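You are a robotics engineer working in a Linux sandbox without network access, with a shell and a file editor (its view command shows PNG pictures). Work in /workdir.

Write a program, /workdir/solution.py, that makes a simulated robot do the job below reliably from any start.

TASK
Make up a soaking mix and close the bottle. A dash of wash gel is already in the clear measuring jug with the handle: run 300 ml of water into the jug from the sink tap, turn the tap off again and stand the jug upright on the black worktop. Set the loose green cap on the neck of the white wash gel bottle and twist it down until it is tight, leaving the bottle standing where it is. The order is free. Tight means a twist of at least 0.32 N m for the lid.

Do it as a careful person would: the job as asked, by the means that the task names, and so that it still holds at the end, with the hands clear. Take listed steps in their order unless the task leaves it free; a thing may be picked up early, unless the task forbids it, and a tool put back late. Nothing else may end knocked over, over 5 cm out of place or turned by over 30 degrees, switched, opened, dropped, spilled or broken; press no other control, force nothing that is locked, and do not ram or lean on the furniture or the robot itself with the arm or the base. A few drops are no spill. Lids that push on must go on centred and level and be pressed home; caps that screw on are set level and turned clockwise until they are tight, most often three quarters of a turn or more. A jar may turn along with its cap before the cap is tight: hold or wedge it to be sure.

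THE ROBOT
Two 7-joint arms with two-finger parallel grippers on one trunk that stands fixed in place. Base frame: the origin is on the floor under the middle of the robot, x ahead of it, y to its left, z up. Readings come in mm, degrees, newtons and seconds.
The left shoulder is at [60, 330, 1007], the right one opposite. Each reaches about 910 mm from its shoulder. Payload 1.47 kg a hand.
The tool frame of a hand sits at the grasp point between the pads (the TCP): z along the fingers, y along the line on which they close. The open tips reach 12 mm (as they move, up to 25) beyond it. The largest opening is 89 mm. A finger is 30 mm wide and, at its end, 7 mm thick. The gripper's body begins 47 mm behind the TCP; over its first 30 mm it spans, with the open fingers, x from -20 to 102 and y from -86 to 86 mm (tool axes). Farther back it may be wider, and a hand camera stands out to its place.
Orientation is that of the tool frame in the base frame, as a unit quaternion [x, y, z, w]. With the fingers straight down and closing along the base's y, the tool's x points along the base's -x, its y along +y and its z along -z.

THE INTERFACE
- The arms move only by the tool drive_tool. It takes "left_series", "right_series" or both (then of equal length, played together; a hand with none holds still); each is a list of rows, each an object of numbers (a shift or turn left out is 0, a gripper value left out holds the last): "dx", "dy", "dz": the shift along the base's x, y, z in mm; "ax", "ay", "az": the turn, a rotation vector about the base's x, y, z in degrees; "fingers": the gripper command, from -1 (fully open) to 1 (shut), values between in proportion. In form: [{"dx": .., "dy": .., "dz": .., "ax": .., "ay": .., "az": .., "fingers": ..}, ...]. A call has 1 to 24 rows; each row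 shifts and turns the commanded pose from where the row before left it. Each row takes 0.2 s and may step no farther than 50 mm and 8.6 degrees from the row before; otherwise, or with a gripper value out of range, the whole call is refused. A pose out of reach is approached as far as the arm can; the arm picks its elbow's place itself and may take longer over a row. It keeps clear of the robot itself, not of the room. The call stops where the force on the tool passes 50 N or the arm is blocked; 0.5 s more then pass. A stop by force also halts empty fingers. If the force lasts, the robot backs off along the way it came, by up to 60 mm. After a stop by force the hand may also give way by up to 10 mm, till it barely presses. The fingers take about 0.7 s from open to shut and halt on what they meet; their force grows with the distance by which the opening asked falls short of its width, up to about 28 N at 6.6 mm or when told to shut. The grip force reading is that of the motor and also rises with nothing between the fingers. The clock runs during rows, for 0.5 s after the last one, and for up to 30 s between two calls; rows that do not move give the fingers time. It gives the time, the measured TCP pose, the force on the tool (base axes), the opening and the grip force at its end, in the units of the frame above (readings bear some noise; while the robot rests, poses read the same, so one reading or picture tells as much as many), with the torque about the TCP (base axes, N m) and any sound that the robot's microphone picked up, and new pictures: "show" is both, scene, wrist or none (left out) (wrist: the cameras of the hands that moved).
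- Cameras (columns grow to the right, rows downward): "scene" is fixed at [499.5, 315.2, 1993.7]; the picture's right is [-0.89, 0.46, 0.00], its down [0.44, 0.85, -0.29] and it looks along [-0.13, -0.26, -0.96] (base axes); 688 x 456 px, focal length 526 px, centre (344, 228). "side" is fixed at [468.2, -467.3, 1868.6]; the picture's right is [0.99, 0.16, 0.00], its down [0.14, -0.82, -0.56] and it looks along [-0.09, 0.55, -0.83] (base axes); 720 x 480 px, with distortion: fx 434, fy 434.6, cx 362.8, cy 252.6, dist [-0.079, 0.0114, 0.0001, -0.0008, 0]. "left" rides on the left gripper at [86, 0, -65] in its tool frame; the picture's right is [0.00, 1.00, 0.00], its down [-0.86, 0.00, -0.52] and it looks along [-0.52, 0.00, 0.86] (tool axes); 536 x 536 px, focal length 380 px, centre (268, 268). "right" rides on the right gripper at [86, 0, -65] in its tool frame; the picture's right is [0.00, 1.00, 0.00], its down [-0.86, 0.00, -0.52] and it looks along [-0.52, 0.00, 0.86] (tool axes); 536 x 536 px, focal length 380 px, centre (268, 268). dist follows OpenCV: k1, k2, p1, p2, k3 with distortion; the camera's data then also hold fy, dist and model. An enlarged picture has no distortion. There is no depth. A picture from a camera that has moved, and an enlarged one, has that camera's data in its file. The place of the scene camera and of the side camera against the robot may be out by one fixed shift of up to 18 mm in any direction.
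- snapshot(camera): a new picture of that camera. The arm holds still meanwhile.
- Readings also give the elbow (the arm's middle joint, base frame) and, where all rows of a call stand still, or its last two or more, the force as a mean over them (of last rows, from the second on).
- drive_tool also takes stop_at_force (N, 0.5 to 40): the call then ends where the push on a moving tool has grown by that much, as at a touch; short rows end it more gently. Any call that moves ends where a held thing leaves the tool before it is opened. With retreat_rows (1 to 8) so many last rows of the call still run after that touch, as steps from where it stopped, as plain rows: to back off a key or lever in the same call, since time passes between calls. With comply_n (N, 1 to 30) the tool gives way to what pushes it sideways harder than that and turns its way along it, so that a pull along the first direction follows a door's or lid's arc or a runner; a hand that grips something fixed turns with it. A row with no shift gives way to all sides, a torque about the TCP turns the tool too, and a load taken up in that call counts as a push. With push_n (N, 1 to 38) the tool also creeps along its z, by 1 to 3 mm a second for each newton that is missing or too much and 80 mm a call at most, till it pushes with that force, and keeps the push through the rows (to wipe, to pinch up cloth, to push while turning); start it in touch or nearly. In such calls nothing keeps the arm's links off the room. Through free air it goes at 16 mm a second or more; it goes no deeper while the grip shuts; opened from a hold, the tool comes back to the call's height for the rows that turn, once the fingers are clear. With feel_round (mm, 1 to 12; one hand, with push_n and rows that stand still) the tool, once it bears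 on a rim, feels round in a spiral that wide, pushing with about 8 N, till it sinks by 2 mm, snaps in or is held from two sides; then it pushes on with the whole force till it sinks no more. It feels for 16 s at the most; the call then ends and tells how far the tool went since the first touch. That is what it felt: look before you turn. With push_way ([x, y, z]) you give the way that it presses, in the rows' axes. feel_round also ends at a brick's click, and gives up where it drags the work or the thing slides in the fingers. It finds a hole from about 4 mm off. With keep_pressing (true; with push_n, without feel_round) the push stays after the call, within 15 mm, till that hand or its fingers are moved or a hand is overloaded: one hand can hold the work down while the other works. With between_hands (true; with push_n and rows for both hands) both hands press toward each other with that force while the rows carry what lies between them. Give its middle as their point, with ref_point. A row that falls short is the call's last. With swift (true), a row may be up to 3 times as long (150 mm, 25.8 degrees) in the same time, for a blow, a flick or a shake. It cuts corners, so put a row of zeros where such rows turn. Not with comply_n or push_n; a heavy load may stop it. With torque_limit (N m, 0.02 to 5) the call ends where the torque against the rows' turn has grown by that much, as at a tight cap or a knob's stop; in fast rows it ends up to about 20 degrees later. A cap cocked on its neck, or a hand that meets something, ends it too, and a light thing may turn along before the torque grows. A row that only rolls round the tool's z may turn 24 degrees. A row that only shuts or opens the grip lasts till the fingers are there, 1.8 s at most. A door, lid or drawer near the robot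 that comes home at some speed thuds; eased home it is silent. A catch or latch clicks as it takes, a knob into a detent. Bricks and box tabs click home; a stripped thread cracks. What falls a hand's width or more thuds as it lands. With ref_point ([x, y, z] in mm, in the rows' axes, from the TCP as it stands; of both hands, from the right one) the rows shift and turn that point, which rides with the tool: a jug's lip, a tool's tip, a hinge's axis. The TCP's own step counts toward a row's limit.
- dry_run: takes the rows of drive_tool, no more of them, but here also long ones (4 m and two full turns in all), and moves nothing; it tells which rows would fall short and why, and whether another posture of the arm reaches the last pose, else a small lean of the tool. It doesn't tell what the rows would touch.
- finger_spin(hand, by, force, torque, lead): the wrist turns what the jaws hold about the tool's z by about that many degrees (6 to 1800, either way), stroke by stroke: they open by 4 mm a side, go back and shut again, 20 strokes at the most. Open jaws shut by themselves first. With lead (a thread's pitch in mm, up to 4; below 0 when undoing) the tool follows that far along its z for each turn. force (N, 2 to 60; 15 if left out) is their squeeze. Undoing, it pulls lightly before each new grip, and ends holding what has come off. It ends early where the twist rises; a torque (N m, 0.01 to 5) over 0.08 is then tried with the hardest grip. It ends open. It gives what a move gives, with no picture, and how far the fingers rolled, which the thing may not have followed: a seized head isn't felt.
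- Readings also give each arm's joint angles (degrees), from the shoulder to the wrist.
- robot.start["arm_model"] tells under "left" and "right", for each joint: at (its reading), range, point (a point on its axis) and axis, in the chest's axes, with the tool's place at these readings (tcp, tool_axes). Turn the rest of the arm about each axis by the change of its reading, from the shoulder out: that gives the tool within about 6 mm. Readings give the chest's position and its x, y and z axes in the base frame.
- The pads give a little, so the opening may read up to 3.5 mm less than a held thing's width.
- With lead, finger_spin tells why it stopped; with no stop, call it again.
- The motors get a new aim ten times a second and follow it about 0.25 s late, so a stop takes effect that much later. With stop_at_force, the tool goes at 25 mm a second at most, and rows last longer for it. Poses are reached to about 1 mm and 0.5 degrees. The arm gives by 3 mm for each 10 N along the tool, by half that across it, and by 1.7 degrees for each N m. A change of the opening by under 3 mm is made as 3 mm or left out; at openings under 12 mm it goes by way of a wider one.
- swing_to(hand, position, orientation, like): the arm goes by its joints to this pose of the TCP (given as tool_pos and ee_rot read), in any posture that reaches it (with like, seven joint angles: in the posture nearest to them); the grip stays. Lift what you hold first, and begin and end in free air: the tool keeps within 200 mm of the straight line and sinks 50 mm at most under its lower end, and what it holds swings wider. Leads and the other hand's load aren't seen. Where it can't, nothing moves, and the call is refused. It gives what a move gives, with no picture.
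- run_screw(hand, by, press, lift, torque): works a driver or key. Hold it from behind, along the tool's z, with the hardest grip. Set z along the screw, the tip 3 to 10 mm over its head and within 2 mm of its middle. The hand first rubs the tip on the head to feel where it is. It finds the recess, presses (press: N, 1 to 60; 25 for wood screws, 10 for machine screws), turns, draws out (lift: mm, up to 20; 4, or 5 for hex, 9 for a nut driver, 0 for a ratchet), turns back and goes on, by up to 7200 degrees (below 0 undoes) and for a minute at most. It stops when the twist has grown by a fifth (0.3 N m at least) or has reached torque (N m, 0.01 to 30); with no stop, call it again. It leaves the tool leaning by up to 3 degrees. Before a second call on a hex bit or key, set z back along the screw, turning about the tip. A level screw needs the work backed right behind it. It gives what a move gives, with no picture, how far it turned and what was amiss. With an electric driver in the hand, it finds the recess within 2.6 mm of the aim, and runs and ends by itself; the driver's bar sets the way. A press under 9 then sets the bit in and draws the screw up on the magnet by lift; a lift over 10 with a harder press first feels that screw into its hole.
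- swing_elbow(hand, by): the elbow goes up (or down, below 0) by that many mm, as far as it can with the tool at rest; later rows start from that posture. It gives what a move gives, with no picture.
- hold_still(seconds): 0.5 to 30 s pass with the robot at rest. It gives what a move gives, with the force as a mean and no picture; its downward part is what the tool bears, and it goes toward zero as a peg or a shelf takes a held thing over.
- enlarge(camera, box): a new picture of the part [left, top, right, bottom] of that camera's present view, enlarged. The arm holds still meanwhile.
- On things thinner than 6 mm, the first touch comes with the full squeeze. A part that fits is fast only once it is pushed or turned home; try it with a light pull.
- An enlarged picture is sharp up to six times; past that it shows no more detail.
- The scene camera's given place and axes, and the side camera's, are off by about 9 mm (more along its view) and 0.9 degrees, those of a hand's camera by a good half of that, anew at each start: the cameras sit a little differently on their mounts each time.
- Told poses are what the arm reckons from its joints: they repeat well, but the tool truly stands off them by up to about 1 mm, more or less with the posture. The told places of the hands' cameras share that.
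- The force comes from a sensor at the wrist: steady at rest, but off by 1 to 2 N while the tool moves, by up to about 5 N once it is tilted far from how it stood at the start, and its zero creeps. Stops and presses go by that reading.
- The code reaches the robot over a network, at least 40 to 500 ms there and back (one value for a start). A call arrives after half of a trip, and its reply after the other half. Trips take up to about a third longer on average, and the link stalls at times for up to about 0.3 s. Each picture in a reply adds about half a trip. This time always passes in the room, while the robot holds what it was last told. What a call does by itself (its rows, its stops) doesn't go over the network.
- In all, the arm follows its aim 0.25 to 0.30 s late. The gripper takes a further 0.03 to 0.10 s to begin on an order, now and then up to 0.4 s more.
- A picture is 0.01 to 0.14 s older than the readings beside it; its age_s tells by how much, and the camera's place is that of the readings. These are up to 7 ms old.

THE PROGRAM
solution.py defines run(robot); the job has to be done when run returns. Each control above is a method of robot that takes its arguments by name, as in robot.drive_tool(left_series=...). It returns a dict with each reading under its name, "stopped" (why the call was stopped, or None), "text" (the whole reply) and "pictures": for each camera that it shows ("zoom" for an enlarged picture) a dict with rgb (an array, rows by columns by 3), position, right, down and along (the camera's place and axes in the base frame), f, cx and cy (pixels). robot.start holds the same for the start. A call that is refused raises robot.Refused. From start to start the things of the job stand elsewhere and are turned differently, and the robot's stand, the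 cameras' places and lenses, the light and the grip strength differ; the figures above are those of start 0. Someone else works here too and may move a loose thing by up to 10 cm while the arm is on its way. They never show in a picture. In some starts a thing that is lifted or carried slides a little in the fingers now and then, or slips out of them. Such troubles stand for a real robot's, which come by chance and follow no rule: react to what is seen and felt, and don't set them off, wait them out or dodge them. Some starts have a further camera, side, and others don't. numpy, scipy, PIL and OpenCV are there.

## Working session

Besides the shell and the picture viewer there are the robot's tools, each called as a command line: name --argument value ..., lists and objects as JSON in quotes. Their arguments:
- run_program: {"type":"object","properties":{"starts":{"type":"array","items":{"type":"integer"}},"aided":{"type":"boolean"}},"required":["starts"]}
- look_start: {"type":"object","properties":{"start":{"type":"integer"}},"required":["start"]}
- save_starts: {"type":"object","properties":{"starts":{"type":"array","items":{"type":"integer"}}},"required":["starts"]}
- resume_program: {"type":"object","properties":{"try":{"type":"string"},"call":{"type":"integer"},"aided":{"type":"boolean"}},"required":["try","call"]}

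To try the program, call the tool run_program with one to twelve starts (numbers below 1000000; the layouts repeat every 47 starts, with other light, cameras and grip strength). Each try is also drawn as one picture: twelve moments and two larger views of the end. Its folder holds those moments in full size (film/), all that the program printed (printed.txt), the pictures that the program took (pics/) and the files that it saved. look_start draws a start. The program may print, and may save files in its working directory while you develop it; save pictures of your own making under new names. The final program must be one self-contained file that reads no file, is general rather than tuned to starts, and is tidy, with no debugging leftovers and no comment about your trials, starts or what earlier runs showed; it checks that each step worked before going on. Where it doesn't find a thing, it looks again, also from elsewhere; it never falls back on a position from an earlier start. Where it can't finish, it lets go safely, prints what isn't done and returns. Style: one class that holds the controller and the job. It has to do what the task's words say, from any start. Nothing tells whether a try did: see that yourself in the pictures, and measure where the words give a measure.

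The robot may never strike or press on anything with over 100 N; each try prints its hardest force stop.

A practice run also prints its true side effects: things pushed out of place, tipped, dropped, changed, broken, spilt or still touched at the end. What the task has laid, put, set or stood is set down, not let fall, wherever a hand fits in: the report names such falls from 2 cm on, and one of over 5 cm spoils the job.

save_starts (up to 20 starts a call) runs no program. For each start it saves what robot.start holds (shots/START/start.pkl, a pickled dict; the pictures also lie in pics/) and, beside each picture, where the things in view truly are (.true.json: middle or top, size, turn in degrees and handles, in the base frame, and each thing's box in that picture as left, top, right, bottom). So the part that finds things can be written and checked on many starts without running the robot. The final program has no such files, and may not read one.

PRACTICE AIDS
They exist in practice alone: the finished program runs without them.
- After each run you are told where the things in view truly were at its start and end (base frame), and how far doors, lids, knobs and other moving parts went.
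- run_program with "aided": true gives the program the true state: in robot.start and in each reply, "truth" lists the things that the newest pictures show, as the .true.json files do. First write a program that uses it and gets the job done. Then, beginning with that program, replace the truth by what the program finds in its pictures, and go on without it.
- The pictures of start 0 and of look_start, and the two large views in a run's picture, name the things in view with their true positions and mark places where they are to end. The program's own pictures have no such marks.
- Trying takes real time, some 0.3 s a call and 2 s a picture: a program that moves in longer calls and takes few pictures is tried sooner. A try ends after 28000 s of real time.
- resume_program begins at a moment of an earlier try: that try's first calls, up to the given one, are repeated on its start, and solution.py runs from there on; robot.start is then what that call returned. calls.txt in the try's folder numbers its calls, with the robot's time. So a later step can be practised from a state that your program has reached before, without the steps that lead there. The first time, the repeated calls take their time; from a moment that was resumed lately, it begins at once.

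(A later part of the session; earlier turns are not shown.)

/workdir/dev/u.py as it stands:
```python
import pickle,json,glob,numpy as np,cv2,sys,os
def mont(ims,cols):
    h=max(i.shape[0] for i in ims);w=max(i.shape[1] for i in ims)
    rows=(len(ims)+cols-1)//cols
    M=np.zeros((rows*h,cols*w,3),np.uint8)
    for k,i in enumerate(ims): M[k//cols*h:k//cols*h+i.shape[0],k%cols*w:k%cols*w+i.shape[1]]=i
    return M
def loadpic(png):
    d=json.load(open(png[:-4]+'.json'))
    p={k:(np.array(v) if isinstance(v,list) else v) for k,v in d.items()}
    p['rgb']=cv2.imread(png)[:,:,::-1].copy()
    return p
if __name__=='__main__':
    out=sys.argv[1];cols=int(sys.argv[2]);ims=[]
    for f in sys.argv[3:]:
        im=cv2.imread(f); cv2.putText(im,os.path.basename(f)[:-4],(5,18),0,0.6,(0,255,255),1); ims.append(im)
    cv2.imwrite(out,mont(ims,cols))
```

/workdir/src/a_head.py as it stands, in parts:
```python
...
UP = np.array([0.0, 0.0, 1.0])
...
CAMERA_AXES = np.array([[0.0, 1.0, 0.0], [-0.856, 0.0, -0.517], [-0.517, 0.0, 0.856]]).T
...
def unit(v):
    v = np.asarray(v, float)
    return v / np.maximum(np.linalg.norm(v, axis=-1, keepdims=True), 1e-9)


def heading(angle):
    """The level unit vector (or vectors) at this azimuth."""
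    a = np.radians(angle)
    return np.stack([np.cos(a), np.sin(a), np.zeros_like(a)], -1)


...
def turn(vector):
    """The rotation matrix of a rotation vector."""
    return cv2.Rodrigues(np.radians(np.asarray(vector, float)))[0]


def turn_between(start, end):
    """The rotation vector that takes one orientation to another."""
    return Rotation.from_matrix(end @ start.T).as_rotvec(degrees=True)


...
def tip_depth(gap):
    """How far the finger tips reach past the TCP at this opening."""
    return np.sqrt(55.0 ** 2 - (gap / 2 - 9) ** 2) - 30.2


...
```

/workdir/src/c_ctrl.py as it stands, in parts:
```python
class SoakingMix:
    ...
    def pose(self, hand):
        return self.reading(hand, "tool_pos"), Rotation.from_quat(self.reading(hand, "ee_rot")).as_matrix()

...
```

View /tmp/m.png

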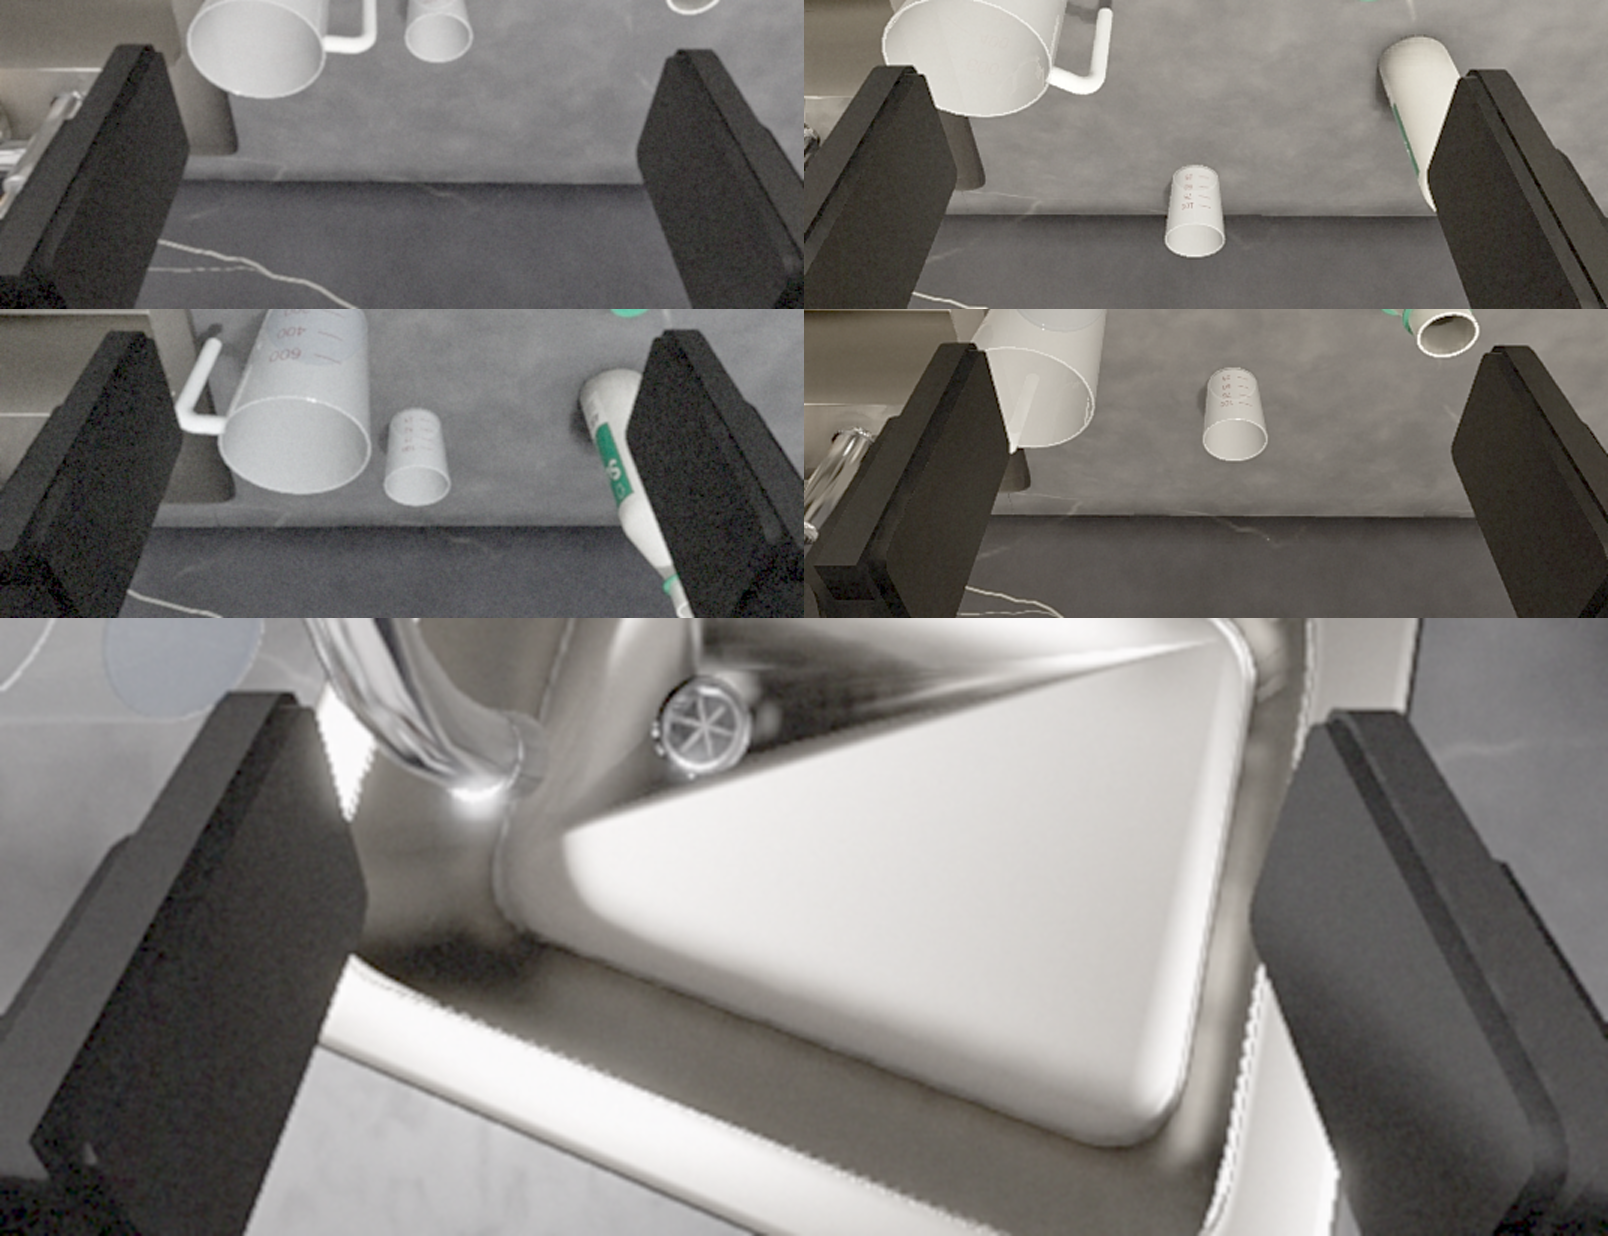

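```bash
cd /workdir && cat > dev/data.py <<'E'
import sys;sys.path.insert(0,'/workdir/dev')
from u import *
from scipy.spatial.transform import Rotation as Rot
def load(run):
    L=json.load(open(f'/workdir/runs/{run}/log.json'))
    files=[f for f in sorted(glob.glob(f'/workdir/runs/{run}/pics/*.png')) if '/000_' not in f and 'zoom' not in f and 'scene' not in f]
    assert len(L)==len(files),(run,len(L),len(files))
    for l,f in zip(L,files):
        l['pic']=loadpic(f);l['file']=f;l['pose']=(np.array(l['pos']),Rot.from_quat(l['rot']).as_matrix())
        l['true']={t['name']:t for t in l.get('truth') or []}
    return L
RUNS=['013_start2','015_start0','015_start6']+[f'017_start{s}' for s in (18,6,3,1,12,11,8,14,7,16)]
E
cat > /tmp/f.py <<'E'
sys_=__import__('sys');sys_.path.insert(0,'dev')
from data import *
for r in ['015_start0','017_start12']:
  for l in load(r):
    p=l['pic'];P,A=l['pose'];C=A.T@np.array([p['right'],p['down'],p['along']]).T
    print(r,l['tag'],l['hand'],np.round((p['position']-P)@A,2),np.round(Rot.from_matrix(C).as_euler('zxy',degrees=True),2),l['gap'],p.get('age_s'))
print(l['truth'][0]);print(p['position'],p['right'])
import subprocess;print(subprocess.getoutput('ls runs/011*/log.json'))
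E
python3 /tmp/f.py
```

```text
015_start0 sink right [ 8.649e+01 -8.000e-02 -6.387e+01] [ 89.97  -0.12 -31.04] 88.7 0.032
015_start0 sink right [ 86.45   0.35 -63.7 ] [ 90.05  -0.15 -31.18] 88.7 0.02
015_start0 survey left [ 86.44   0.71 -65.12] [ 9.001e+01 -3.000e-02 -3.116e+01] 88.7 0.026
015_start0 survey left [ 86.41   0.29 -65.17] [ 90.09  -0.13 -31.2 ] 88.7 0.046
015_start0 survey left [ 86.12  -0.4  -64.99] [ 89.92  -0.14 -31.13] 88.7 0.019
015_start0 survey left [ 86.63   0.28 -64.94] [ 90.03  -0.13 -31.07] 88.7 0.038
015_start0 jug left [ 86.79   0.36 -64.77] [ 8.992e+01 -5.000e-02 -3.110e+01] 32.6 0.03
015_start0 survey left [ 86.64   0.14 -65.18] [ 90.04  -0.11 -31.15] 88.7 0.026
015_start0 survey left [ 8.634e+01  3.000e-02 -6.505e+01] [ 90.02  -0.16 -31.12] 88.7 0.045
015_start0 survey left [ 86.36   0.25 -65.07] [ 90.04  -0.14 -31.12] 88.7 0.028
015_start0 survey left [ 8.614e+01  1.000e-02 -6.490e+01] [ 89.95  -0.1  -31.08] 88.7 0.038
015_start0 cap left [ 8.617e+01  1.000e-02 -6.507e+01] [ 9.015e+01 -9.000e-02 -3.115e+01] 57.5 0.043
015_start0 bottle left [ 85.95  -0.11 -64.91] [ 90.09  -0.1  -31.2 ] 37.7 0.018
015_start0 bottle left [ 8.602e+01 -3.000e-02 -6.491e+01] [ 9.009e+01 -9.000e-02 -3.121e+01] 37.7 0.025
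015_start0 bottle left [ 8.592e+01  1.000e-02 -6.474e+01] [ 9.006e+01 -4.000e-02 -3.122e+01] 37.7 0.041
015_start0 bottle left [ 86.24   0.15 -64.93] [ 89.98  -0.09 -31.21] 52.0 0.033
017_start12 sink right [ 85.61  -1.29 -64.54] [ 9.007e+01 -6.000e-02 -3.127e+01] 88.8 0.025
017_start12 sink right [ 85.25   2.16 -64.09] [ 90.22  -0.17 -31.23] 88.8 0.018
017_start12 survey left [ 87.22  -0.11 -64.41] [ 9.013e+01 -8.000e-02 -3.108e+01] 88.8 0.019
017_start12 survey left [ 8.831e+01 -3.000e-02 -6.569e+01] [ 8.992e+01 -3.000e-02 -3.107e+01] 88.8 0.028
017_start12 survey left [ 87.3   -0.46 -64.23] [ 90.09  -0.19 -31.15] 88.8 0.032
017_start12 survey left [ 87.72  -0.18 -64.04] [ 89.98  -0.11 -31.35] 88.8 0.031
017_start12 cap left [ 87.52  -0.12 -64.21] [ 9.000e+01  7.000e-02 -3.119e+01] 58.1 0.016
017_start12 bottle left [ 87.    -0.1  -64.49] [ 9.013e+01 -1.000e-02 -3.130e+01] 37.7 0.028
017_start12 bottle left [ 8.715e+01 -1.000e-02 -6.451e+01] [ 9.001e+01  5.000e-02 -3.125e+01] 37.7 0.029
017_start12 bottle left [ 87.44  -0.2  -64.47] [ 9.006e+01 -6.000e-02 -3.131e+01] 37.7 0.03
017_start12 bottle left [ 87.44  -0.21 -64.39] [ 9.002e+01 -7.000e-02 -3.124e+01] 52.3 0.026
{'name': 'measuring jug', 'centre': [639.0, 65.0, 985.0], 'size': [151.0, 107.0, 130.0], 'yaw': -115.0, 'tilt': 0, 'foot_top_z': [920.0, 1050.0]}
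[ 725.3  377.8 1262. ] [ 0.5541 -0.8324  0.002 ]
runs/011_start0/log.json
runs/011_start1/log.json
runs/011_start11/log.json
runs/011_start14/log.json
runs/011_start17/log.json
runs/011_start18/log.json
runs/011_start3/log.json
runs/011_start4/log.json
runs/011_start6/log.json
runs/011_start8/log.json
```

```bash
cd /workdir && cat > /tmp/f.py <<'E'
sys_=__import__('sys');sys_.path.insert(0,'dev')
from data import *
ims=[]
for r in RUNS:
  L=[l for l in load(r) if l['tag']=='bottle' and l['gap']<40 and l['gap']>35]
  if not L: continue
  l=L[-1];im=l['pic']['rgb'][90:490,168:368,::-1];im=cv2.resize(im,None,fx=1.3,fy=1.3,interpolation=cv2.INTER_CUBIC);cv2.putText(im,r[4:],(3,14),0,.5,(0,255,255));ims.append(im)
cv2.imwrite('/tmp/m.png',mont(ims,6))
E
python3 /tmp/f.py
```

```text
(no output)
```

View /tmp/m.png

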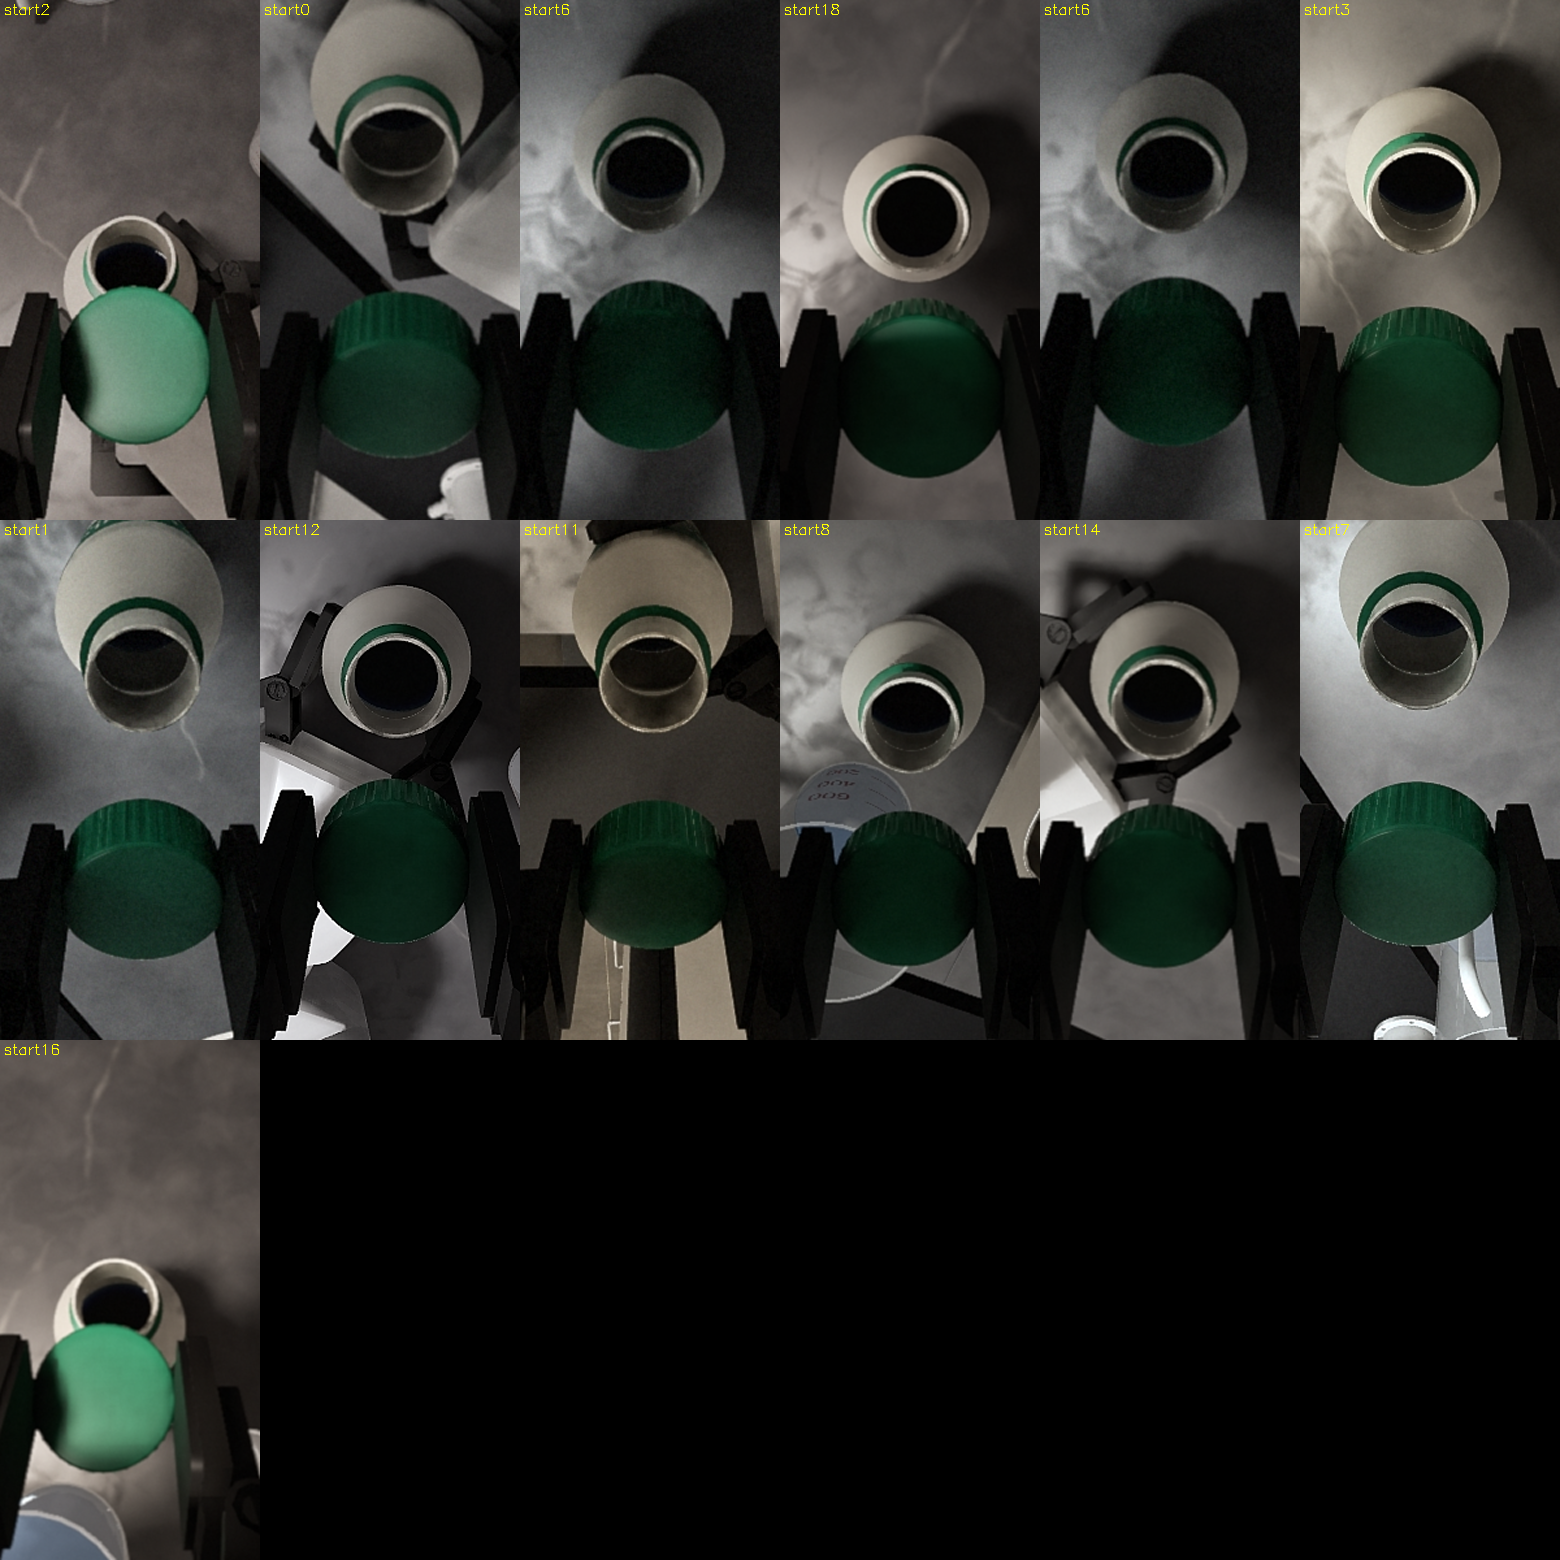

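```bash
cd /workdir && cat > /tmp/f.py <<'E'
import json,glob,numpy as np
np.set_printoptions(suppress=True,linewidth=200)
rows=[]
for s in range(20):
    T={}
    for f in glob.glob(f'shots/{s}/pics/*.true.json'):
        d=json.load(open(f))
        for t in (d if isinstance(d,list) else d.get('things',d)): T[t['name']]=t
    w=T.get('black worktop');so=T.get('laundry soap bar');tap=T.get('sink tap')
    o=np.array([tap['pivot'][0],tap['pivot'][1]+43]) if tap else np.array(so['centre'][:2])+(-14,159)
    g=lambda n:(np.array(T[n]['centre'][:2])-o).astype(int).tolist() if n in T else None
    print(s,o,'soap',g('laundry soap bar'),'jug',g('measuring jug'),T.get('measuring jug',{}).get('yaw'),'bot',g('wash gel bottle'),'cap',g('lid'),'cup',g('dosing cup'),[n for n in T if T[n].get('centre',[0,0,0])[2]>920 and T[n].get('centre',[0,0,0])[2]<1200 and n not in('laundry soap bar','measuring jug','wash gel bottle','lid','dosing cup','sink tap')])
print(w,tap)
E
python3 /tmp/f.py
```

```text
Traceback (most recent call last):
  File "/tmp/f.py", line 10, in <module>
    o=np.array([tap['pivot'][0],tap['pivot'][1]+43]) if tap else np.array(so['centre'][:2])+(-14,159)
                                                                          ~~^^^^^^^^^^
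TypeError: 'NoneType' object is not subscriptable
```

```bash
cd /workdir && sed -i "s/    o=np.array(\[tap/    if not tap and not so: print(s,'no ref',list(T));continue\n    o=np.array([tap/" /tmp/f.py && python3 /tmp/f.py
```

```text
0 no ref ['measuring jug', 'black worktop', 'wash gel bottle']
1 no ref ['measuring jug', 'black worktop', 'wash gel bottle']
2 no ref ['measuring jug', 'black worktop', 'wash gel bottle', 'lid']
3 no ref ['measuring jug', 'black worktop', 'wash gel bottle', 'lid']
4 no ref ['measuring jug', 'black worktop', 'wash gel bottle']
5 no ref ['measuring jug', 'wash gel bottle']
6 no ref ['measuring jug', 'black worktop', 'wash gel bottle', 'lid']
7 no ref ['measuring jug', 'wash gel bottle']
8 no ref ['measuring jug', 'black worktop', 'wash gel bottle', 'lid']
9 no ref ['measuring jug', 'wash gel bottle']
10 no ref ['measuring jug', 'wash gel bottle', 'lid', 'dosing cup']
11 no ref ['measuring jug', 'wash gel bottle', 'dosing cup', 'lid']
12 no ref ['measuring jug', 'wash gel bottle']
13 no ref ['measuring jug', 'black worktop', 'wash gel bottle', 'dosing cup', 'lid', 'tumble dryer power key']
14 no ref ['measuring jug', 'wash gel bottle']
15 no ref ['measuring jug', 'black worktop', 'wash gel bottle']
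16 no ref ['measuring jug', 'wash gel bottle', 'lid', 'dosing cup']
17 no ref ['measuring jug', 'black worktop', 'wash gel bottle', 'lid', 'dosing cup']
18 no ref ['measuring jug', 'wash gel bottle', 'lid', 'tumble dryer power key']
19 no ref ['measuring jug', 'wash gel bottle', 'lid', 'dosing cup']
None None
```

```bash
cd /workdir && cat > /tmp/f.py <<'E'
import json,glob,numpy as np
np.set_printoptions(suppress=True,linewidth=200)
seen=set()
for f in sorted(glob.glob('runs/01[1357]_*/log.json'))[::-1]:
    s=f.split('start')[1].split('/')[0]
    if s in seen: continue
    T={}
    for l in json.load(open(f))[::-1]:
        for t in l.get('truth') or []: T[t['name']]=t
    so=T.get('laundry soap bar');tap=T.get('sink tap')
    if not tap and not so: print(f,'no ref');continue
    seen.add(s)
    o=np.array([tap['pivot'][0],tap['pivot'][1]+43]) if tap else np.array(so['centre'][:2])+(-14,159)
    g=lambda n:(np.array(T[n]['centre'][:2])-o).astype(int).tolist() if n in T else None
    print(s,o,'soap',g('laundry soap bar'),'jug',g('measuring jug'),T.get('measuring jug',{}).get('yaw'),'bot',g('wash gel bottle'),'cap',g('lid'),'cup',g('dosing cup'),'top',g('black worktop'))
    if tap: TT=tap
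    if 'black worktop' in T: W=T['black worktop']
print(TT,W)
E
python3 /tmp/f.py; python3 - <<'E'
import json,glob,numpy as np
for s in range(20):
    T={}
    for f in glob.glob(f'/workdir/shots/{s}/pics/*.true.json'):
        d=json.load(open(f))
        for t in (d if isinstance(d,list) else d.get('things',d)): T[t['name']]=t
    print(s,[(n[:4],T[n]['centre'][:2]) for n in('measuring jug','wash gel bottle','lid','black worktop') if n in T])
E
```

```text
Traceback (most recent call last):
  File "/tmp/f.py", line 15, in <module>
    print(s,o,'soap',g('laundry soap bar'),'jug',g('measuring jug'),T.get('measuring jug',{}).get('yaw'),'bot',g('wash gel bottle'),'cap',g('lid'),'cup',g('dosing cup'),'top',g('black worktop'))
                                                                                                                                                                               ~^^^^^^^^^^^^^^^^^
  File "/tmp/f.py", line 14, in <lambda>
    g=lambda n:(np.array(T[n]['centre'][:2])-o).astype(int).tolist() if n in T else None
                         ~~~~^^^^^^^^^^
KeyError: 'centre'
Traceback (most recent call last):
  File "<stdin>", line 7, in <module>
KeyError: 'centre'
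```

```bash
cd /workdir && sed -i "s/,'top',g('black worktop'))/)/" /tmp/f.py && python3 /tmp/f.py; python3 - <<'E'
import json,glob,numpy as np
for s in range(20):
    T={}
    for f in glob.glob(f'/workdir/shots/{s}/pics/*.true.json'):
        d=json.load(open(f))
        for t in (d if isinstance(d,list) else d.get('things',d)): T[t['name']]=t
    print(s,[(n[:4],T[n].get('centre',T[n].get('top'))[:2]) for n in('measuring jug','wash gel bottle','lid','black worktop') if n in T])
E
```

```text
8 [ 791. -226.] soap [14, -159] jug [-343, 300] 98.0 bot [-211, 281] cap [-221, 576] cup [-105, 426]
7 [ 741. -276.] soap [14, -159] jug [-388, 397] 87.0 bot [-306, 721] cap [-221, 576] cup [-41, 468]
6 [ 791. -176.] soap [14, -159] jug [-181, 279] -96.0 bot [-92, 589] cap [-221, 576] cup [-41, 392]
3 [ 741. -176.] soap [14, -159] jug [-233, 293] 59.0 bot [-116, 637] cap [-221, 576] cup [75, 426]
18 [ 791. -226.] soap [14, -159] jug [-68, 276] 37.0 bot [-74, 633] cap [-221, 576] cup [60, 426]
16 [ 741. -276.] soap [14, -159] jug [-273, 453] -87.0 bot [-141, 539] cap [-221, 576] cup [-152, 426]
14 [ 741. -276.] soap [14, -159] jug [-53, 241] -82.0 bot [-134, 407] cap [-221, 576] cup [97, 426]
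12 [ 791. -226.] soap [14, -159] jug [-152, 291] -115.0 bot [-120, 567] cap [-221, 576] cup [-93, 426]
11 [ 741. -276.] soap [14, -159] jug [-105, 288] 146.0 bot [-408, 280] cap [-221, 576] cup [-127, 426]
1 [ 791. -226.] soap [14, -159] jug [-214, 295] -10.0 bot [-203, 702] cap [-221, 576] cup [39, 426]
0 [ 741. -226.] soap [14, -159] jug [-218, 295] 83.0 bot [-339, 566] cap [-221, 576] cup [-178, 426]
2 [ 791. -226.] soap [14, -159] jug [-272, 338] -168.0 bot [-213, 489] cap [-221, 576] cup [-41, 481]
runs/011_start4/log.json no ref
17 [ 791. -276.] soap [14, -159] jug [-350, 265] -11.0 bot [-330, 582] cap [-221, 576] cup [-80, 426]
{'name': 'sink tap', 'centre': [774.0, -333.0, 997.0], 'handles': [[721.0, -335.0, 1020.0]], 'moves': 'turns', 'axis': [0.0, 1.0, 0.0], 'pivot': [791.0, -319.0, 992.0], 'now': -0.0, 'shut_open': [0.0, 50.0]} {'name': 'black worktop', 'top': [630.0, 600.0, 920.0], 'size': [1240.0, 540.0], 'yaw': -90.0}
0 [('meas', [523.0, 69.0]), ('wash', [402.0, 340.0]), ('blac', [580.0, 650.0])]
1 [('meas', [577.0, 69.0]), ('wash', [588.0, 476.0]), ('blac', [630.0, 650.0])]
2 [('meas', [519.0, 112.0]), ('wash', [578.0, 263.0]), ('lid', [570.0, 350.0]), ('blac', [630.0, 650.0])]
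3 [('meas', [508.0, 117.0]), ('wash', [625.0, 461.0]), ('lid', [520.0, 400.0]), ('blac', [580.0, 700.0])]
4 [('meas', [579.0, 36.0]), ('wash', [508.0, 296.0]), ('blac', [680.0, 600.0])]
5 [('meas', [494.0, 7.0]), ('wash', [520.0, 167.0])]
6 [('meas', [610.0, 103.0]), ('wash', [699.0, 413.0]), ('lid', [570.0, 400.0]), ('blac', [630.0, 700.0])]
7 [('meas', [353.0, 121.0]), ('wash', [435.0, 445.0])]
8 [('meas', [448.0, 74.0]), ('wash', [580.0, 55.0]), ('lid', [570.0, 350.0]), ('blac', [630.0, 650.0])]
9 [('meas', [595.0, 75.0]), ('wash', [445.0, 351.0])]
10 [('meas', [573.0, 5.0]), ('wash', [546.0, 389.0]), ('lid', [570.0, 300.0])]
11 [('meas', [636.0, 12.0]), ('wash', [333.0, 4.0]), ('lid', [520.0, 300.0])]
12 [('meas', [639.0, 65.0]), ('wash', [671.0, 341.0])]
13 [('meas', [393.0, 69.0]), ('wash', [472.0, 211.0]), ('lid', [570.0, 350.0]), ('blac', [630.0, 650.0])]
14 [('meas', [688.0, -35.0]), ('wash', [607.0, 131.0])]
15 [('meas', [786.0, -1.0]), ('wash', [475.0, 213.0]), ('blac', [680.0, 600.0])]
16 [('meas', [468.0, 177.0]), ('wash', [600.0, 263.0]), ('lid', [520.0, 300.0])]
17 [('meas', [441.0, -11.0]), ('wash', [461.0, 306.0]), ('lid', [570.0, 300.0]), ('blac', [630.0, 600.0])]
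18 [('meas', [723.0, 50.0]), ('wash', [717.0, 407.0]), ('lid', [570.0, 350.0])]
19 [('meas', [385.0, -4.0]), ('wash', [491.0, 144.0]), ('lid', [520.0, 300.0])]
```

```bash
cd /workdir && cat > src/b_see.py <<'E'


# ---- Seeing. An outline is an array of points with their tangents, running anticlockwise as the camera sees it.
# A mark is an outline with the layer of the picture that shows it, and how it shows there.

def circle(radius, height, n=48):
    angles = np.arange(n) * 360 / n
    return np.c_[heading(angles) * radius + UP * height, heading(angles + 90)]


def segments(ends, spacing):
    parts = []
    for start, end in np.array(ends, float):
        points = np.linspace(start, end, int(np.linalg.norm(end - start) / spacing) + 2)
        parts.append(np.c_[points, np.broadcast_to(unit(end - start), points.shape)])
    return np.concatenate(parts)


def moved(outline, pose):
    return np.c_[outline[:, :3] @ pose[1].T + pose[0], outline[:, 3:] @ pose[1].T]


def bright_line(inside, middle, outside):
    return middle - np.maximum(inside, outside)


def more_inside(inside, _, outside):
    return inside - outside


def less_inside(inside, _, outside):
    return outside - inside


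def either_way(inside, _, outside):
    return np.abs(outside - inside)


def develop(rgb):
    """The layers of a picture: its brightness, its greenness, and the level of light that both are judged by."""
    rgb = cv2.GaussianBlur(np.float32(rgb), (0, 0), 0.6)
    grey = rgb.mean(2)
    red, green, blue = np.moveaxis(rgb / np.median((rgb + 1) / (grey[..., None] + 1), (0, 1)), 2, 0)
    return dict(grey=grey, green=green - (red + blue) / 2, level=cv2.GaussianBlur(grey, (0, 0), 3) + 15)


def sample(view, layer, points):
    """A layer's values where a two-dimensional array of points appears in the view; NaN outside the picture."""
    x, y, depth = np.moveaxis(np.float32((points - view["eye"]) @ view["axes"]), -1, 0)
    scale = np.where(depth > 1, view["f"] / np.maximum(depth, 1), np.float32(1e4))
    return cv2.remap(view[layer], x * scale + (view["cx"] - 0.5), y * scale + (view["cy"] - 0.5), cv2.INTER_LINEAR,
                     borderMode=cv2.BORDER_CONSTANT, borderValue=np.nan)


def find_edges(view, outline, layer, shows, reach):
    """For each point of an outline: the way across it, the size of a pixel there, and how many pixels off and how
    clear (0 to 1) the best edge within reach is."""
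    points, tangents = outline[:, :3], outline[:, 3:]
    rays = points - view["eye"]
    across, pixel = unit(np.cross(rays, tangents)), rays @ view["axes"][:, 2] / view["f"]
    width = 10 if shows is bright_line else 5
    offsets = np.arange(-4 * reach - width, 4 * reach + width + 1) / 4
    grid = points[:, None] + np.einsum("n,m,nk->nmk", pixel, offsets, across)
    profiles = np.mean([sample(view, layer, grid + (tangents * pixel[:, None] * k)[:, None]) for k in (-1.5, 0, 1.5)], 0)
    response = np.nan_to_num(shows(profiles[:, :-2 * width], profiles[:, width:-width], profiles[:, 2 * width:]))
    level = np.nan_to_num(sample(view, "level", points[:, None])[:, 0], nan=np.inf)
    best = response.argmax(1)
    clear = np.tanh(np.maximum(response.max(1), 0) / level * 6) * (best > 0) * (best < 8 * reach)
    return across, pixel, offsets[width:-width][best], clear
E
cat > /tmp/cal.py <<'E'
import sys;sys.path.insert(0,'dev')
from data import *
exec(open('src/a_head.py').read()+open('src/b_see.py').read())
np.set_printoptions(suppress=True,linewidth=200,precision=2)
def told_mount(L,hand):
    P=[(l['pic']['position']-l['pose'][0])@l['pose'][1] for l in L if l['hand']==hand]
    return np.median(P,0),CAMERA_AXES/np.linalg.norm(CAMERA_AXES,axis=0)
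def mkview(l):
    p=l['pic'];v=develop(p['rgb']);v.update(f=p['f'],cx=p['cx'],cy=p['cy'],eye=p['position'],axes=np.array([p['right'],p['down'],p['along']]).T);return v
def proj(v,P):
    d=(P-v['eye'])@v['axes'];return d[...,:2]/d[...,2:]*v['f']+(v['cx']-.5,v['cy']-.5)
def draw(im,v,P,c=(0,255,255),k=1):
    for u in proj(v,P):
        if np.all(np.abs(u)<3000): cv2.circle(im,tuple(np.round(((u+.5)*k-.5)*8).astype(int).tolist()),8,c,-1,cv2.LINE_AA,3)
E
cat > /tmp/f.py <<'E'
exec(open('/tmp/cal.py').read())
def fingers(g=44.4,tip=tip_depth(88.8),p=np.zeros(5)):
    E=[((-14+p[0],g,-14),(-14+p[0],g,tip-4)),((-10,g+p[1],tip-.5),(10,g+p[1],tip-.5)),((14,g+2.5,tip+p[2]),(14,g+6,tip+p[2])),((15,g+7+p[3],tip-3),(15,g+7+p[3],tip-11)),((15,g+9+p[4],tip-14),(15,g+9+p[4],tip-22))]
    E=np.array(E);return np.r_[E[:,::-1],E*(1,-1,1)]
ims=[]
for r in RUNS[1:9]:
    L=load(r);S=[l for l in L if l['tag']=='survey']
    rgb=np.mean([l['pic']['rgb'] for l in S],0)
    m=told_mount(L,'left');v=dict(f=380.3,cx=268,cy=268,eye=m[0],axes=m[1])
    im=cv2.resize((255*(rgb[:,:,::-1]/255)**.5).astype(np.uint8),None,fx=1.5,fy=1.5,interpolation=cv2.INTER_CUBIC)
    draw(im,v,segments(fingers(),1.5)[:,:3],k=1.5);ims.append(im[490:])
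cv2.imwrite('/tmp/m.png',mont(ims,2))
E
python3 /tmp/f.py
```

```text
(no output)
```

View /tmp/m.png

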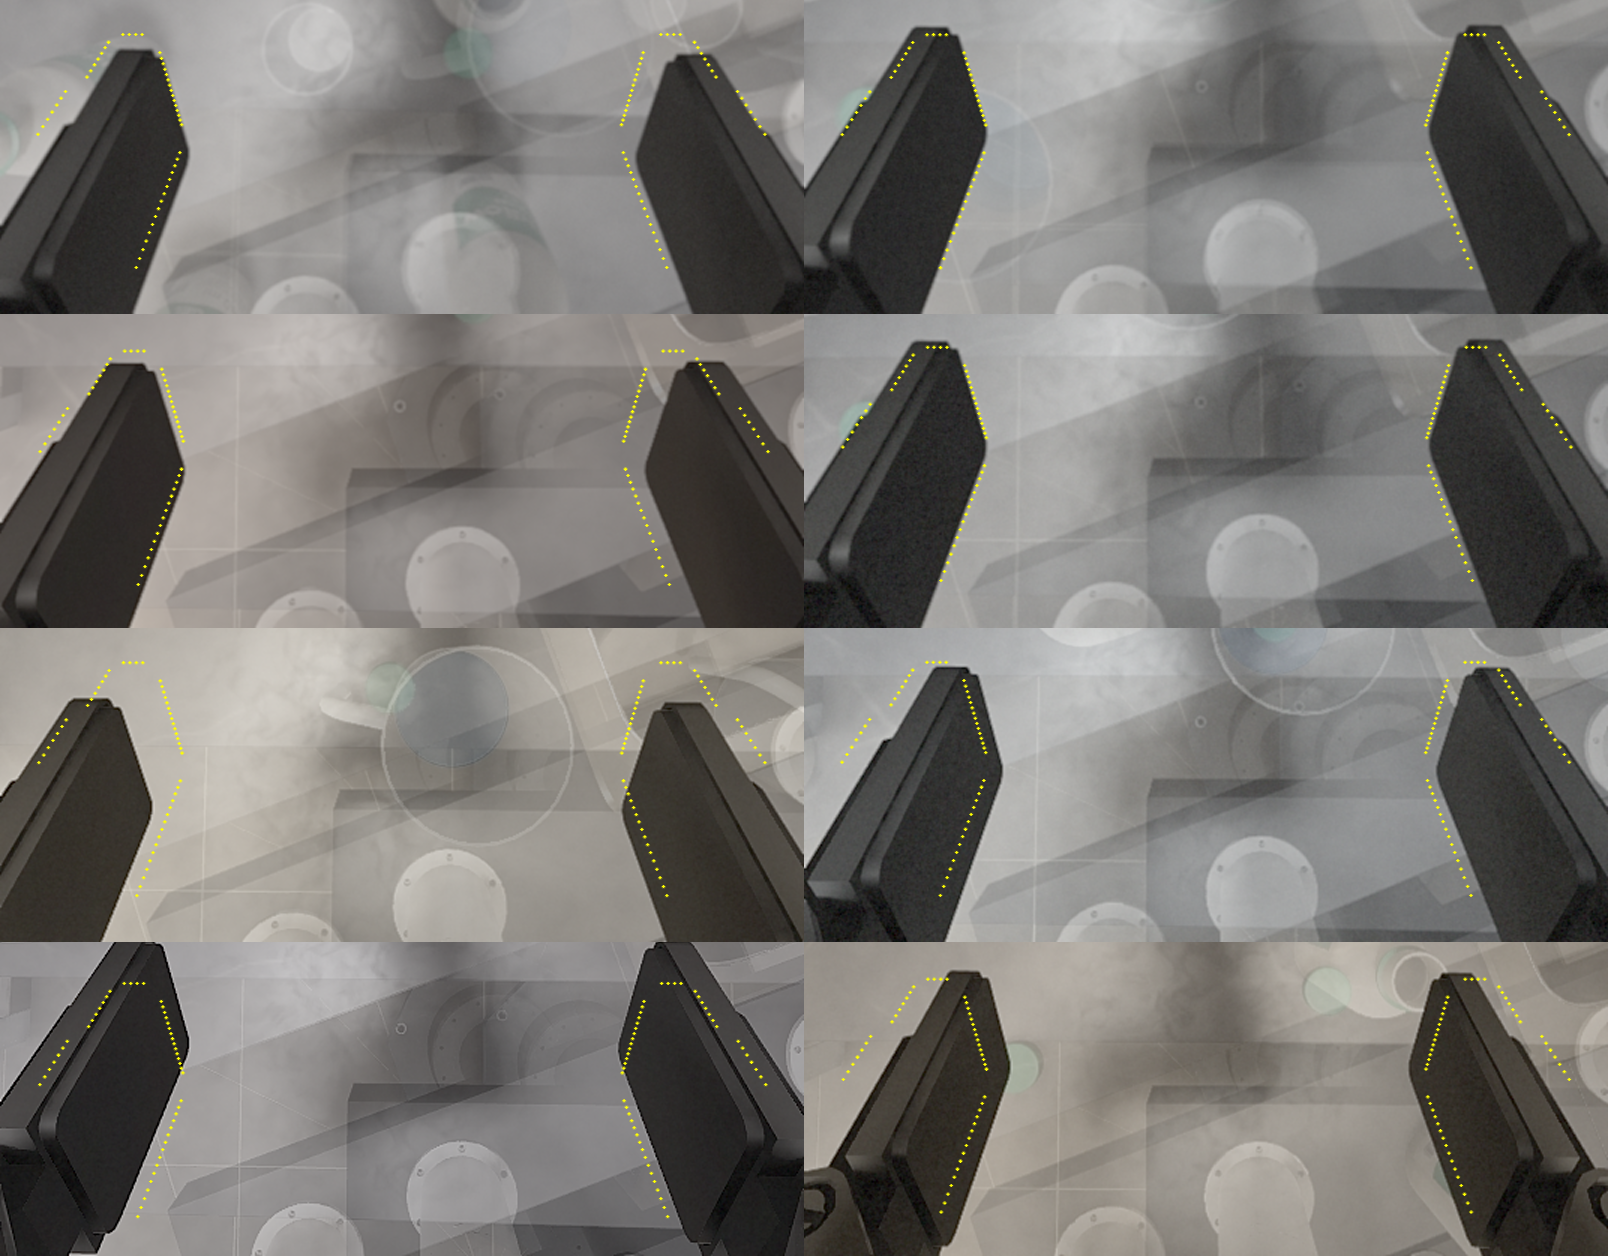

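```bash
cd /workdir && cat >> src/b_see.py <<'E'


def align(view, marks, pose, freedom, reaches):
    """Fits marks, given in a frame at `pose`, to the view. The frame may shift along and turn about its own axes by
    about `freedom`. Returns its pose and the share of the marks that is seen there."""
    spread, change, fitted = np.r_[freedom, 0.7], np.zeros(7), pose
    for reach in reaches:
        rows, misses, clears = [], [], []
        for outline, layer, shows in marks:
            across, pixel, miss, clear = find_edges(view, moved(outline, fitted), layer, shows, reach)
            across = across @ fitted[1] / pixel[:, None]
            rows.append(np.c_[across, np.radians(np.cross(outline[:, :3], across)), np.ones(len(pixel))])
            misses.append(miss)
            clears.append(clear)
        rows, clears = np.concatenate(rows), np.concatenate(clears)
        misses = np.concatenate(misses) + rows[:, :6] @ change[:6]
        for tolerance in np.geomspace(reach, 0.3 + reach / 8, 6):
            weights = clears / (1 + ((misses - rows @ change) / tolerance) ** 2) ** 2
            weighted = (rows * spread).T * weights / (0.3 + tolerance)
            change = spread * np.linalg.solve(weighted @ (rows * spread) + np.eye(7), weighted @ misses)
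        fitted = pose[0] + pose[1] @ change[:3], pose[1] @ turn(change[3:6])
    return fitted, np.mean(clears * (np.abs(misses - rows @ change) < 1.5))
E
cat >> /tmp/cal.py <<'E'
TIP=tip_depth(88.8)
def fingers(p=np.zeros(5),g=44.4,tip=TIP):
    E=[((-14+p[0],g,-22),(-14+p[0],g,tip-5)),((-9,g+p[1],tip-.5),(10,g+p[1],tip-.5)),((14,g+2.5,tip+p[2]),(14,g+6,tip+p[2])),((15,g+7+p[3],tip-3),(15,g+7+p[3],tip-11)),((15,g+9+p[4],tip-15.5),(15,g+9+p[4],tip-26))]
    E=np.array(E);return np.r_[E[:,::-1],E*(1,-1,1)]
def finger_view(L,hand):
    S=[l for l in L if l['hand']==hand and l['gap']>88]
    v=develop(np.mean([l['pic']['rgb'] for l in S],0));m=told_mount(L,hand);v.update(f=380.3,cx=268,cy=268,eye=m[0],axes=m[1]);return v
def fit_mount(v,E,sp=1.):
    o=segments(E,sp);o[:,:3]-=v['eye']
    (p,A),sup=align(v,[(o,'grey',less_inside)],(v['eye'],np.eye(3)),(5,5,5,.6,.6,.6),(40,30,15,6,3,3))
    # fingers' frame in told frame -> camera in true tool frame
    return (v['eye']+A.T@(v['eye']-p),A.T@v['axes']),sup
E
cat > /tmp/f.py <<'E'
exec(open('/tmp/cal.py').read())
ims=[]
o=segments(fingers(),1.)
for r in RUNS:
  L=load(r)
  for h in('left','right'):
    v=finger_view(L,h)
    best=None
    for sg in(1,):
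        E=fingers()[:,::sg]
        m,sup=fit_mount(v,E)
    w=dict(v,eye=m[0],axes=m[1])
    a,px,miss,cl=find_edges(w,o,'grey',less_inside,4)
    ids=np.concatenate([[i%5]*len(segments([e],1.)) for i,e in enumerate(fingers())])
    print(r,h,m[0]-v['eye'],turn_between(v['axes'],m[1]),'%.2f'%sup,np.array([np.median(miss[ids==i]) for i in range(5)]),a[0],a[-1])
E
python3 /tmp/f.py
```

```text
013_start2 left [ 0.88 -1.01 -3.02] [ 0.03 -0.06  0.05] 0.79 [-0.25 -0.25  2.5   2.88 -0.25] [-0.41 -0.91 -0.  ] [ 0.59 -0.81  0.  ]
013_start2 right [-0.99 -1.16  5.3 ] [ 0.1  -0.14  0.04] 0.76 [ 1.25  1.    1.62  1.25 -3.5 ] [-0.42 -0.91 -0.  ] [ 0.6 -0.8  0. ]
015_start0 left [ 0.57 -2.31  4.14] [ 0.33 -0.   -0.35] 0.76 [ 1.    0.75  1.5   0.75 -2.88] [-0.42 -0.91 -0.  ] [ 0.58 -0.81  0.  ]
015_start0 right [ 1.21  1.99 -3.96] [-1.11  0.18  1.5 ] 0.76 [-0.5  -0.25 -0.75  0.75 -0.75] [-0.38 -0.92 -0.  ] [ 0.61 -0.79  0.  ]
015_start6 left [-1.17 -0.66  0.75] [-0.19 -0.31  0.02] 0.77 [-0.5  -0.5   2.5   3.25 -0.5 ] [-0.41 -0.91 -0.  ] [ 0.6 -0.8  0. ]
015_start6 right [-3.81  1.95 -0.39] [ 0.03 -0.54  0.1 ] 0.84 [ 1.    1.    1.75  1.   -4.  ] [-0.4  -0.92 -0.  ] [ 0.64 -0.77  0.  ]
017_start18 left [-2.82 -1.73  6.05] [0.02 0.06 0.2 ] 0.76 [ 1.    1.    1.5   1.   -3.25] [-0.43 -0.9  -0.  ] [ 0.6 -0.8  0. ]
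017_start18 right [ 2.28 -1.33  6.31] [ 0.01  0.04 -0.12] 0.73 [ 1.25  1.    1.62  1.25 -2.88] [-0.42 -0.91 -0.  ] [ 0.58 -0.82  0.  ]
017_start6 left [-1.69 -0.38  1.96] [-0.15 -0.5   0.06] 0.83 [ 1.    1.    1.88  1.   -3.25] [-0.42 -0.91 -0.  ] [ 0.61 -0.79  0.  ]
017_start6 right [-3.49  2.01 -0.55] [ 0.01 -0.55  0.08] 0.84 [ 1.    0.75  1.75  1.   -4.  ] [-0.4  -0.92 -0.  ] [ 0.64 -0.77  0.  ]
017_start3 left [-0.97  1.49  9.79] [-0.09  0.27 -0.58] 0.69 [ 1.12  1.    1.5   1.25 -3.75] [-0.4  -0.92 -0.  ] [ 0.61 -0.79  0.  ]
017_start3 right [-1.   -0.96 -1.35] [-0.73 -0.47  0.82] 0.82 [ 1.25  1.    1.75  1.   -3.  ] [-0.42 -0.91 -0.  ] [ 0.6 -0.8  0. ]
017_start1 left [ 1.2  -3.33  0.73] [-0.07 -0.04 -0.21] 0.81 [ 1.    0.88  1.88  1.12 -2.5 ] [-0.43 -0.91 -0.  ] [ 0.57 -0.82  0.  ]
017_start1 right [-0.47 -3.74  3.77] [-0.48 -0.29  0.26] 0.78 [ 1.25  1.    1.75  1.25 -3.5 ] [-0.43 -0.9  -0.  ] [ 0.58 -0.82  0.  ]
017_start12 left [-4.67  0.58 -5.12] [ 0.66 -0.14 -0.17] 0.78 [-0.25 -0.25  3.25  4.   -0.5 ] [-0.41 -0.91 -0.  ] [ 0.62 -0.78  0.  ]
017_start12 right [-4.75  0.38 14.38] [0.08 0.27 0.13] 0.65 [-1.5   1.25  1.5   1.25 -4.  ] [-0.42 -0.91 -0.  ] [ 0.64 -0.77  0.  ]
017_start11 left [ 7.29 -1.24 -7.31] [-0.   -0.59 -0.24] 0.97 [ 0.75  0.5   1.62  1.12 -0.25] [-0.39 -0.92 -0.  ] [ 0.55 -0.83  0.  ]
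017_start11 right [ 2.22 -1.76 -2.03] [ 0.25 -0.72 -0.47] 0.85 [ 1.25  1.    1.62  1.   -3.12] [-0.42 -0.91 -0.  ] [ 0.57 -0.82  0.  ]
017_start8 left [ 8.51  2.4  -6.03] [ 0.45 -0.34  0.2 ] 0.92 [ 0.75  0.75  1.62  0.75 -1.  ] [-0.36 -0.93 -0.  ] [ 0.57 -0.82  0.  ]
017_start8 right [  4.44   3.49 -10.33] [ 0.01 -0.5  -0.27] 0.88 [ 1.    0.75  1.88  1.   -2.  ] [-0.37 -0.93 -0.  ] [ 0.6 -0.8  0. ]
017_start14 left [ 3.53  2.68 -1.69] [ 0.34 -0.58 -0.28] 0.90 [ 0.75  0.75  1.62  0.88 -2.5 ] [-0.37 -0.93 -0.  ] [ 0.6 -0.8  0. ]
017_start14 right [-0.57 -2.09 -1.12] [ 0.04 -0.12 -0.04] 0.83 [ 1.    1.    1.62  1.   -3.5 ] [-0.43 -0.9  -0.  ] [ 0.59 -0.81  0.  ]
017_start7 left [-3.09  3.53 -0.21] [ 0.21 -0.23  0.03] 0.85 [ 1.25  1.    1.88  1.25 -4.  ] [-0.39 -0.92 -0.  ] [ 0.64 -0.77  0.  ]
017_start7 right [ 4.34  1.88 -0.01] [ 0.09 -0.02  0.18] 0.79 [ 0.75  0.5   1.25  0.75 -2.  ] [-0.38 -0.93 -0.  ] [ 0.6 -0.8  0. ]
017_start16 left [ 3.81  7.2  -5.76] [ 0.36 -0.25 -0.11] 0.92 [ 0.75  0.5   1.5   0.62 -3.5 ] [-0.34 -0.94 -0.  ] [ 0.63 -0.78  0.  ]
017_start16 right [-0.53  0.27  2.1 ] [ 0.11  0.02 -0.1 ] 0.71 [-0.5  -0.5   2.25  3.5  -0.5 ] [-0.4  -0.92 -0.  ] [ 0.61 -0.79  0.  ]
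```

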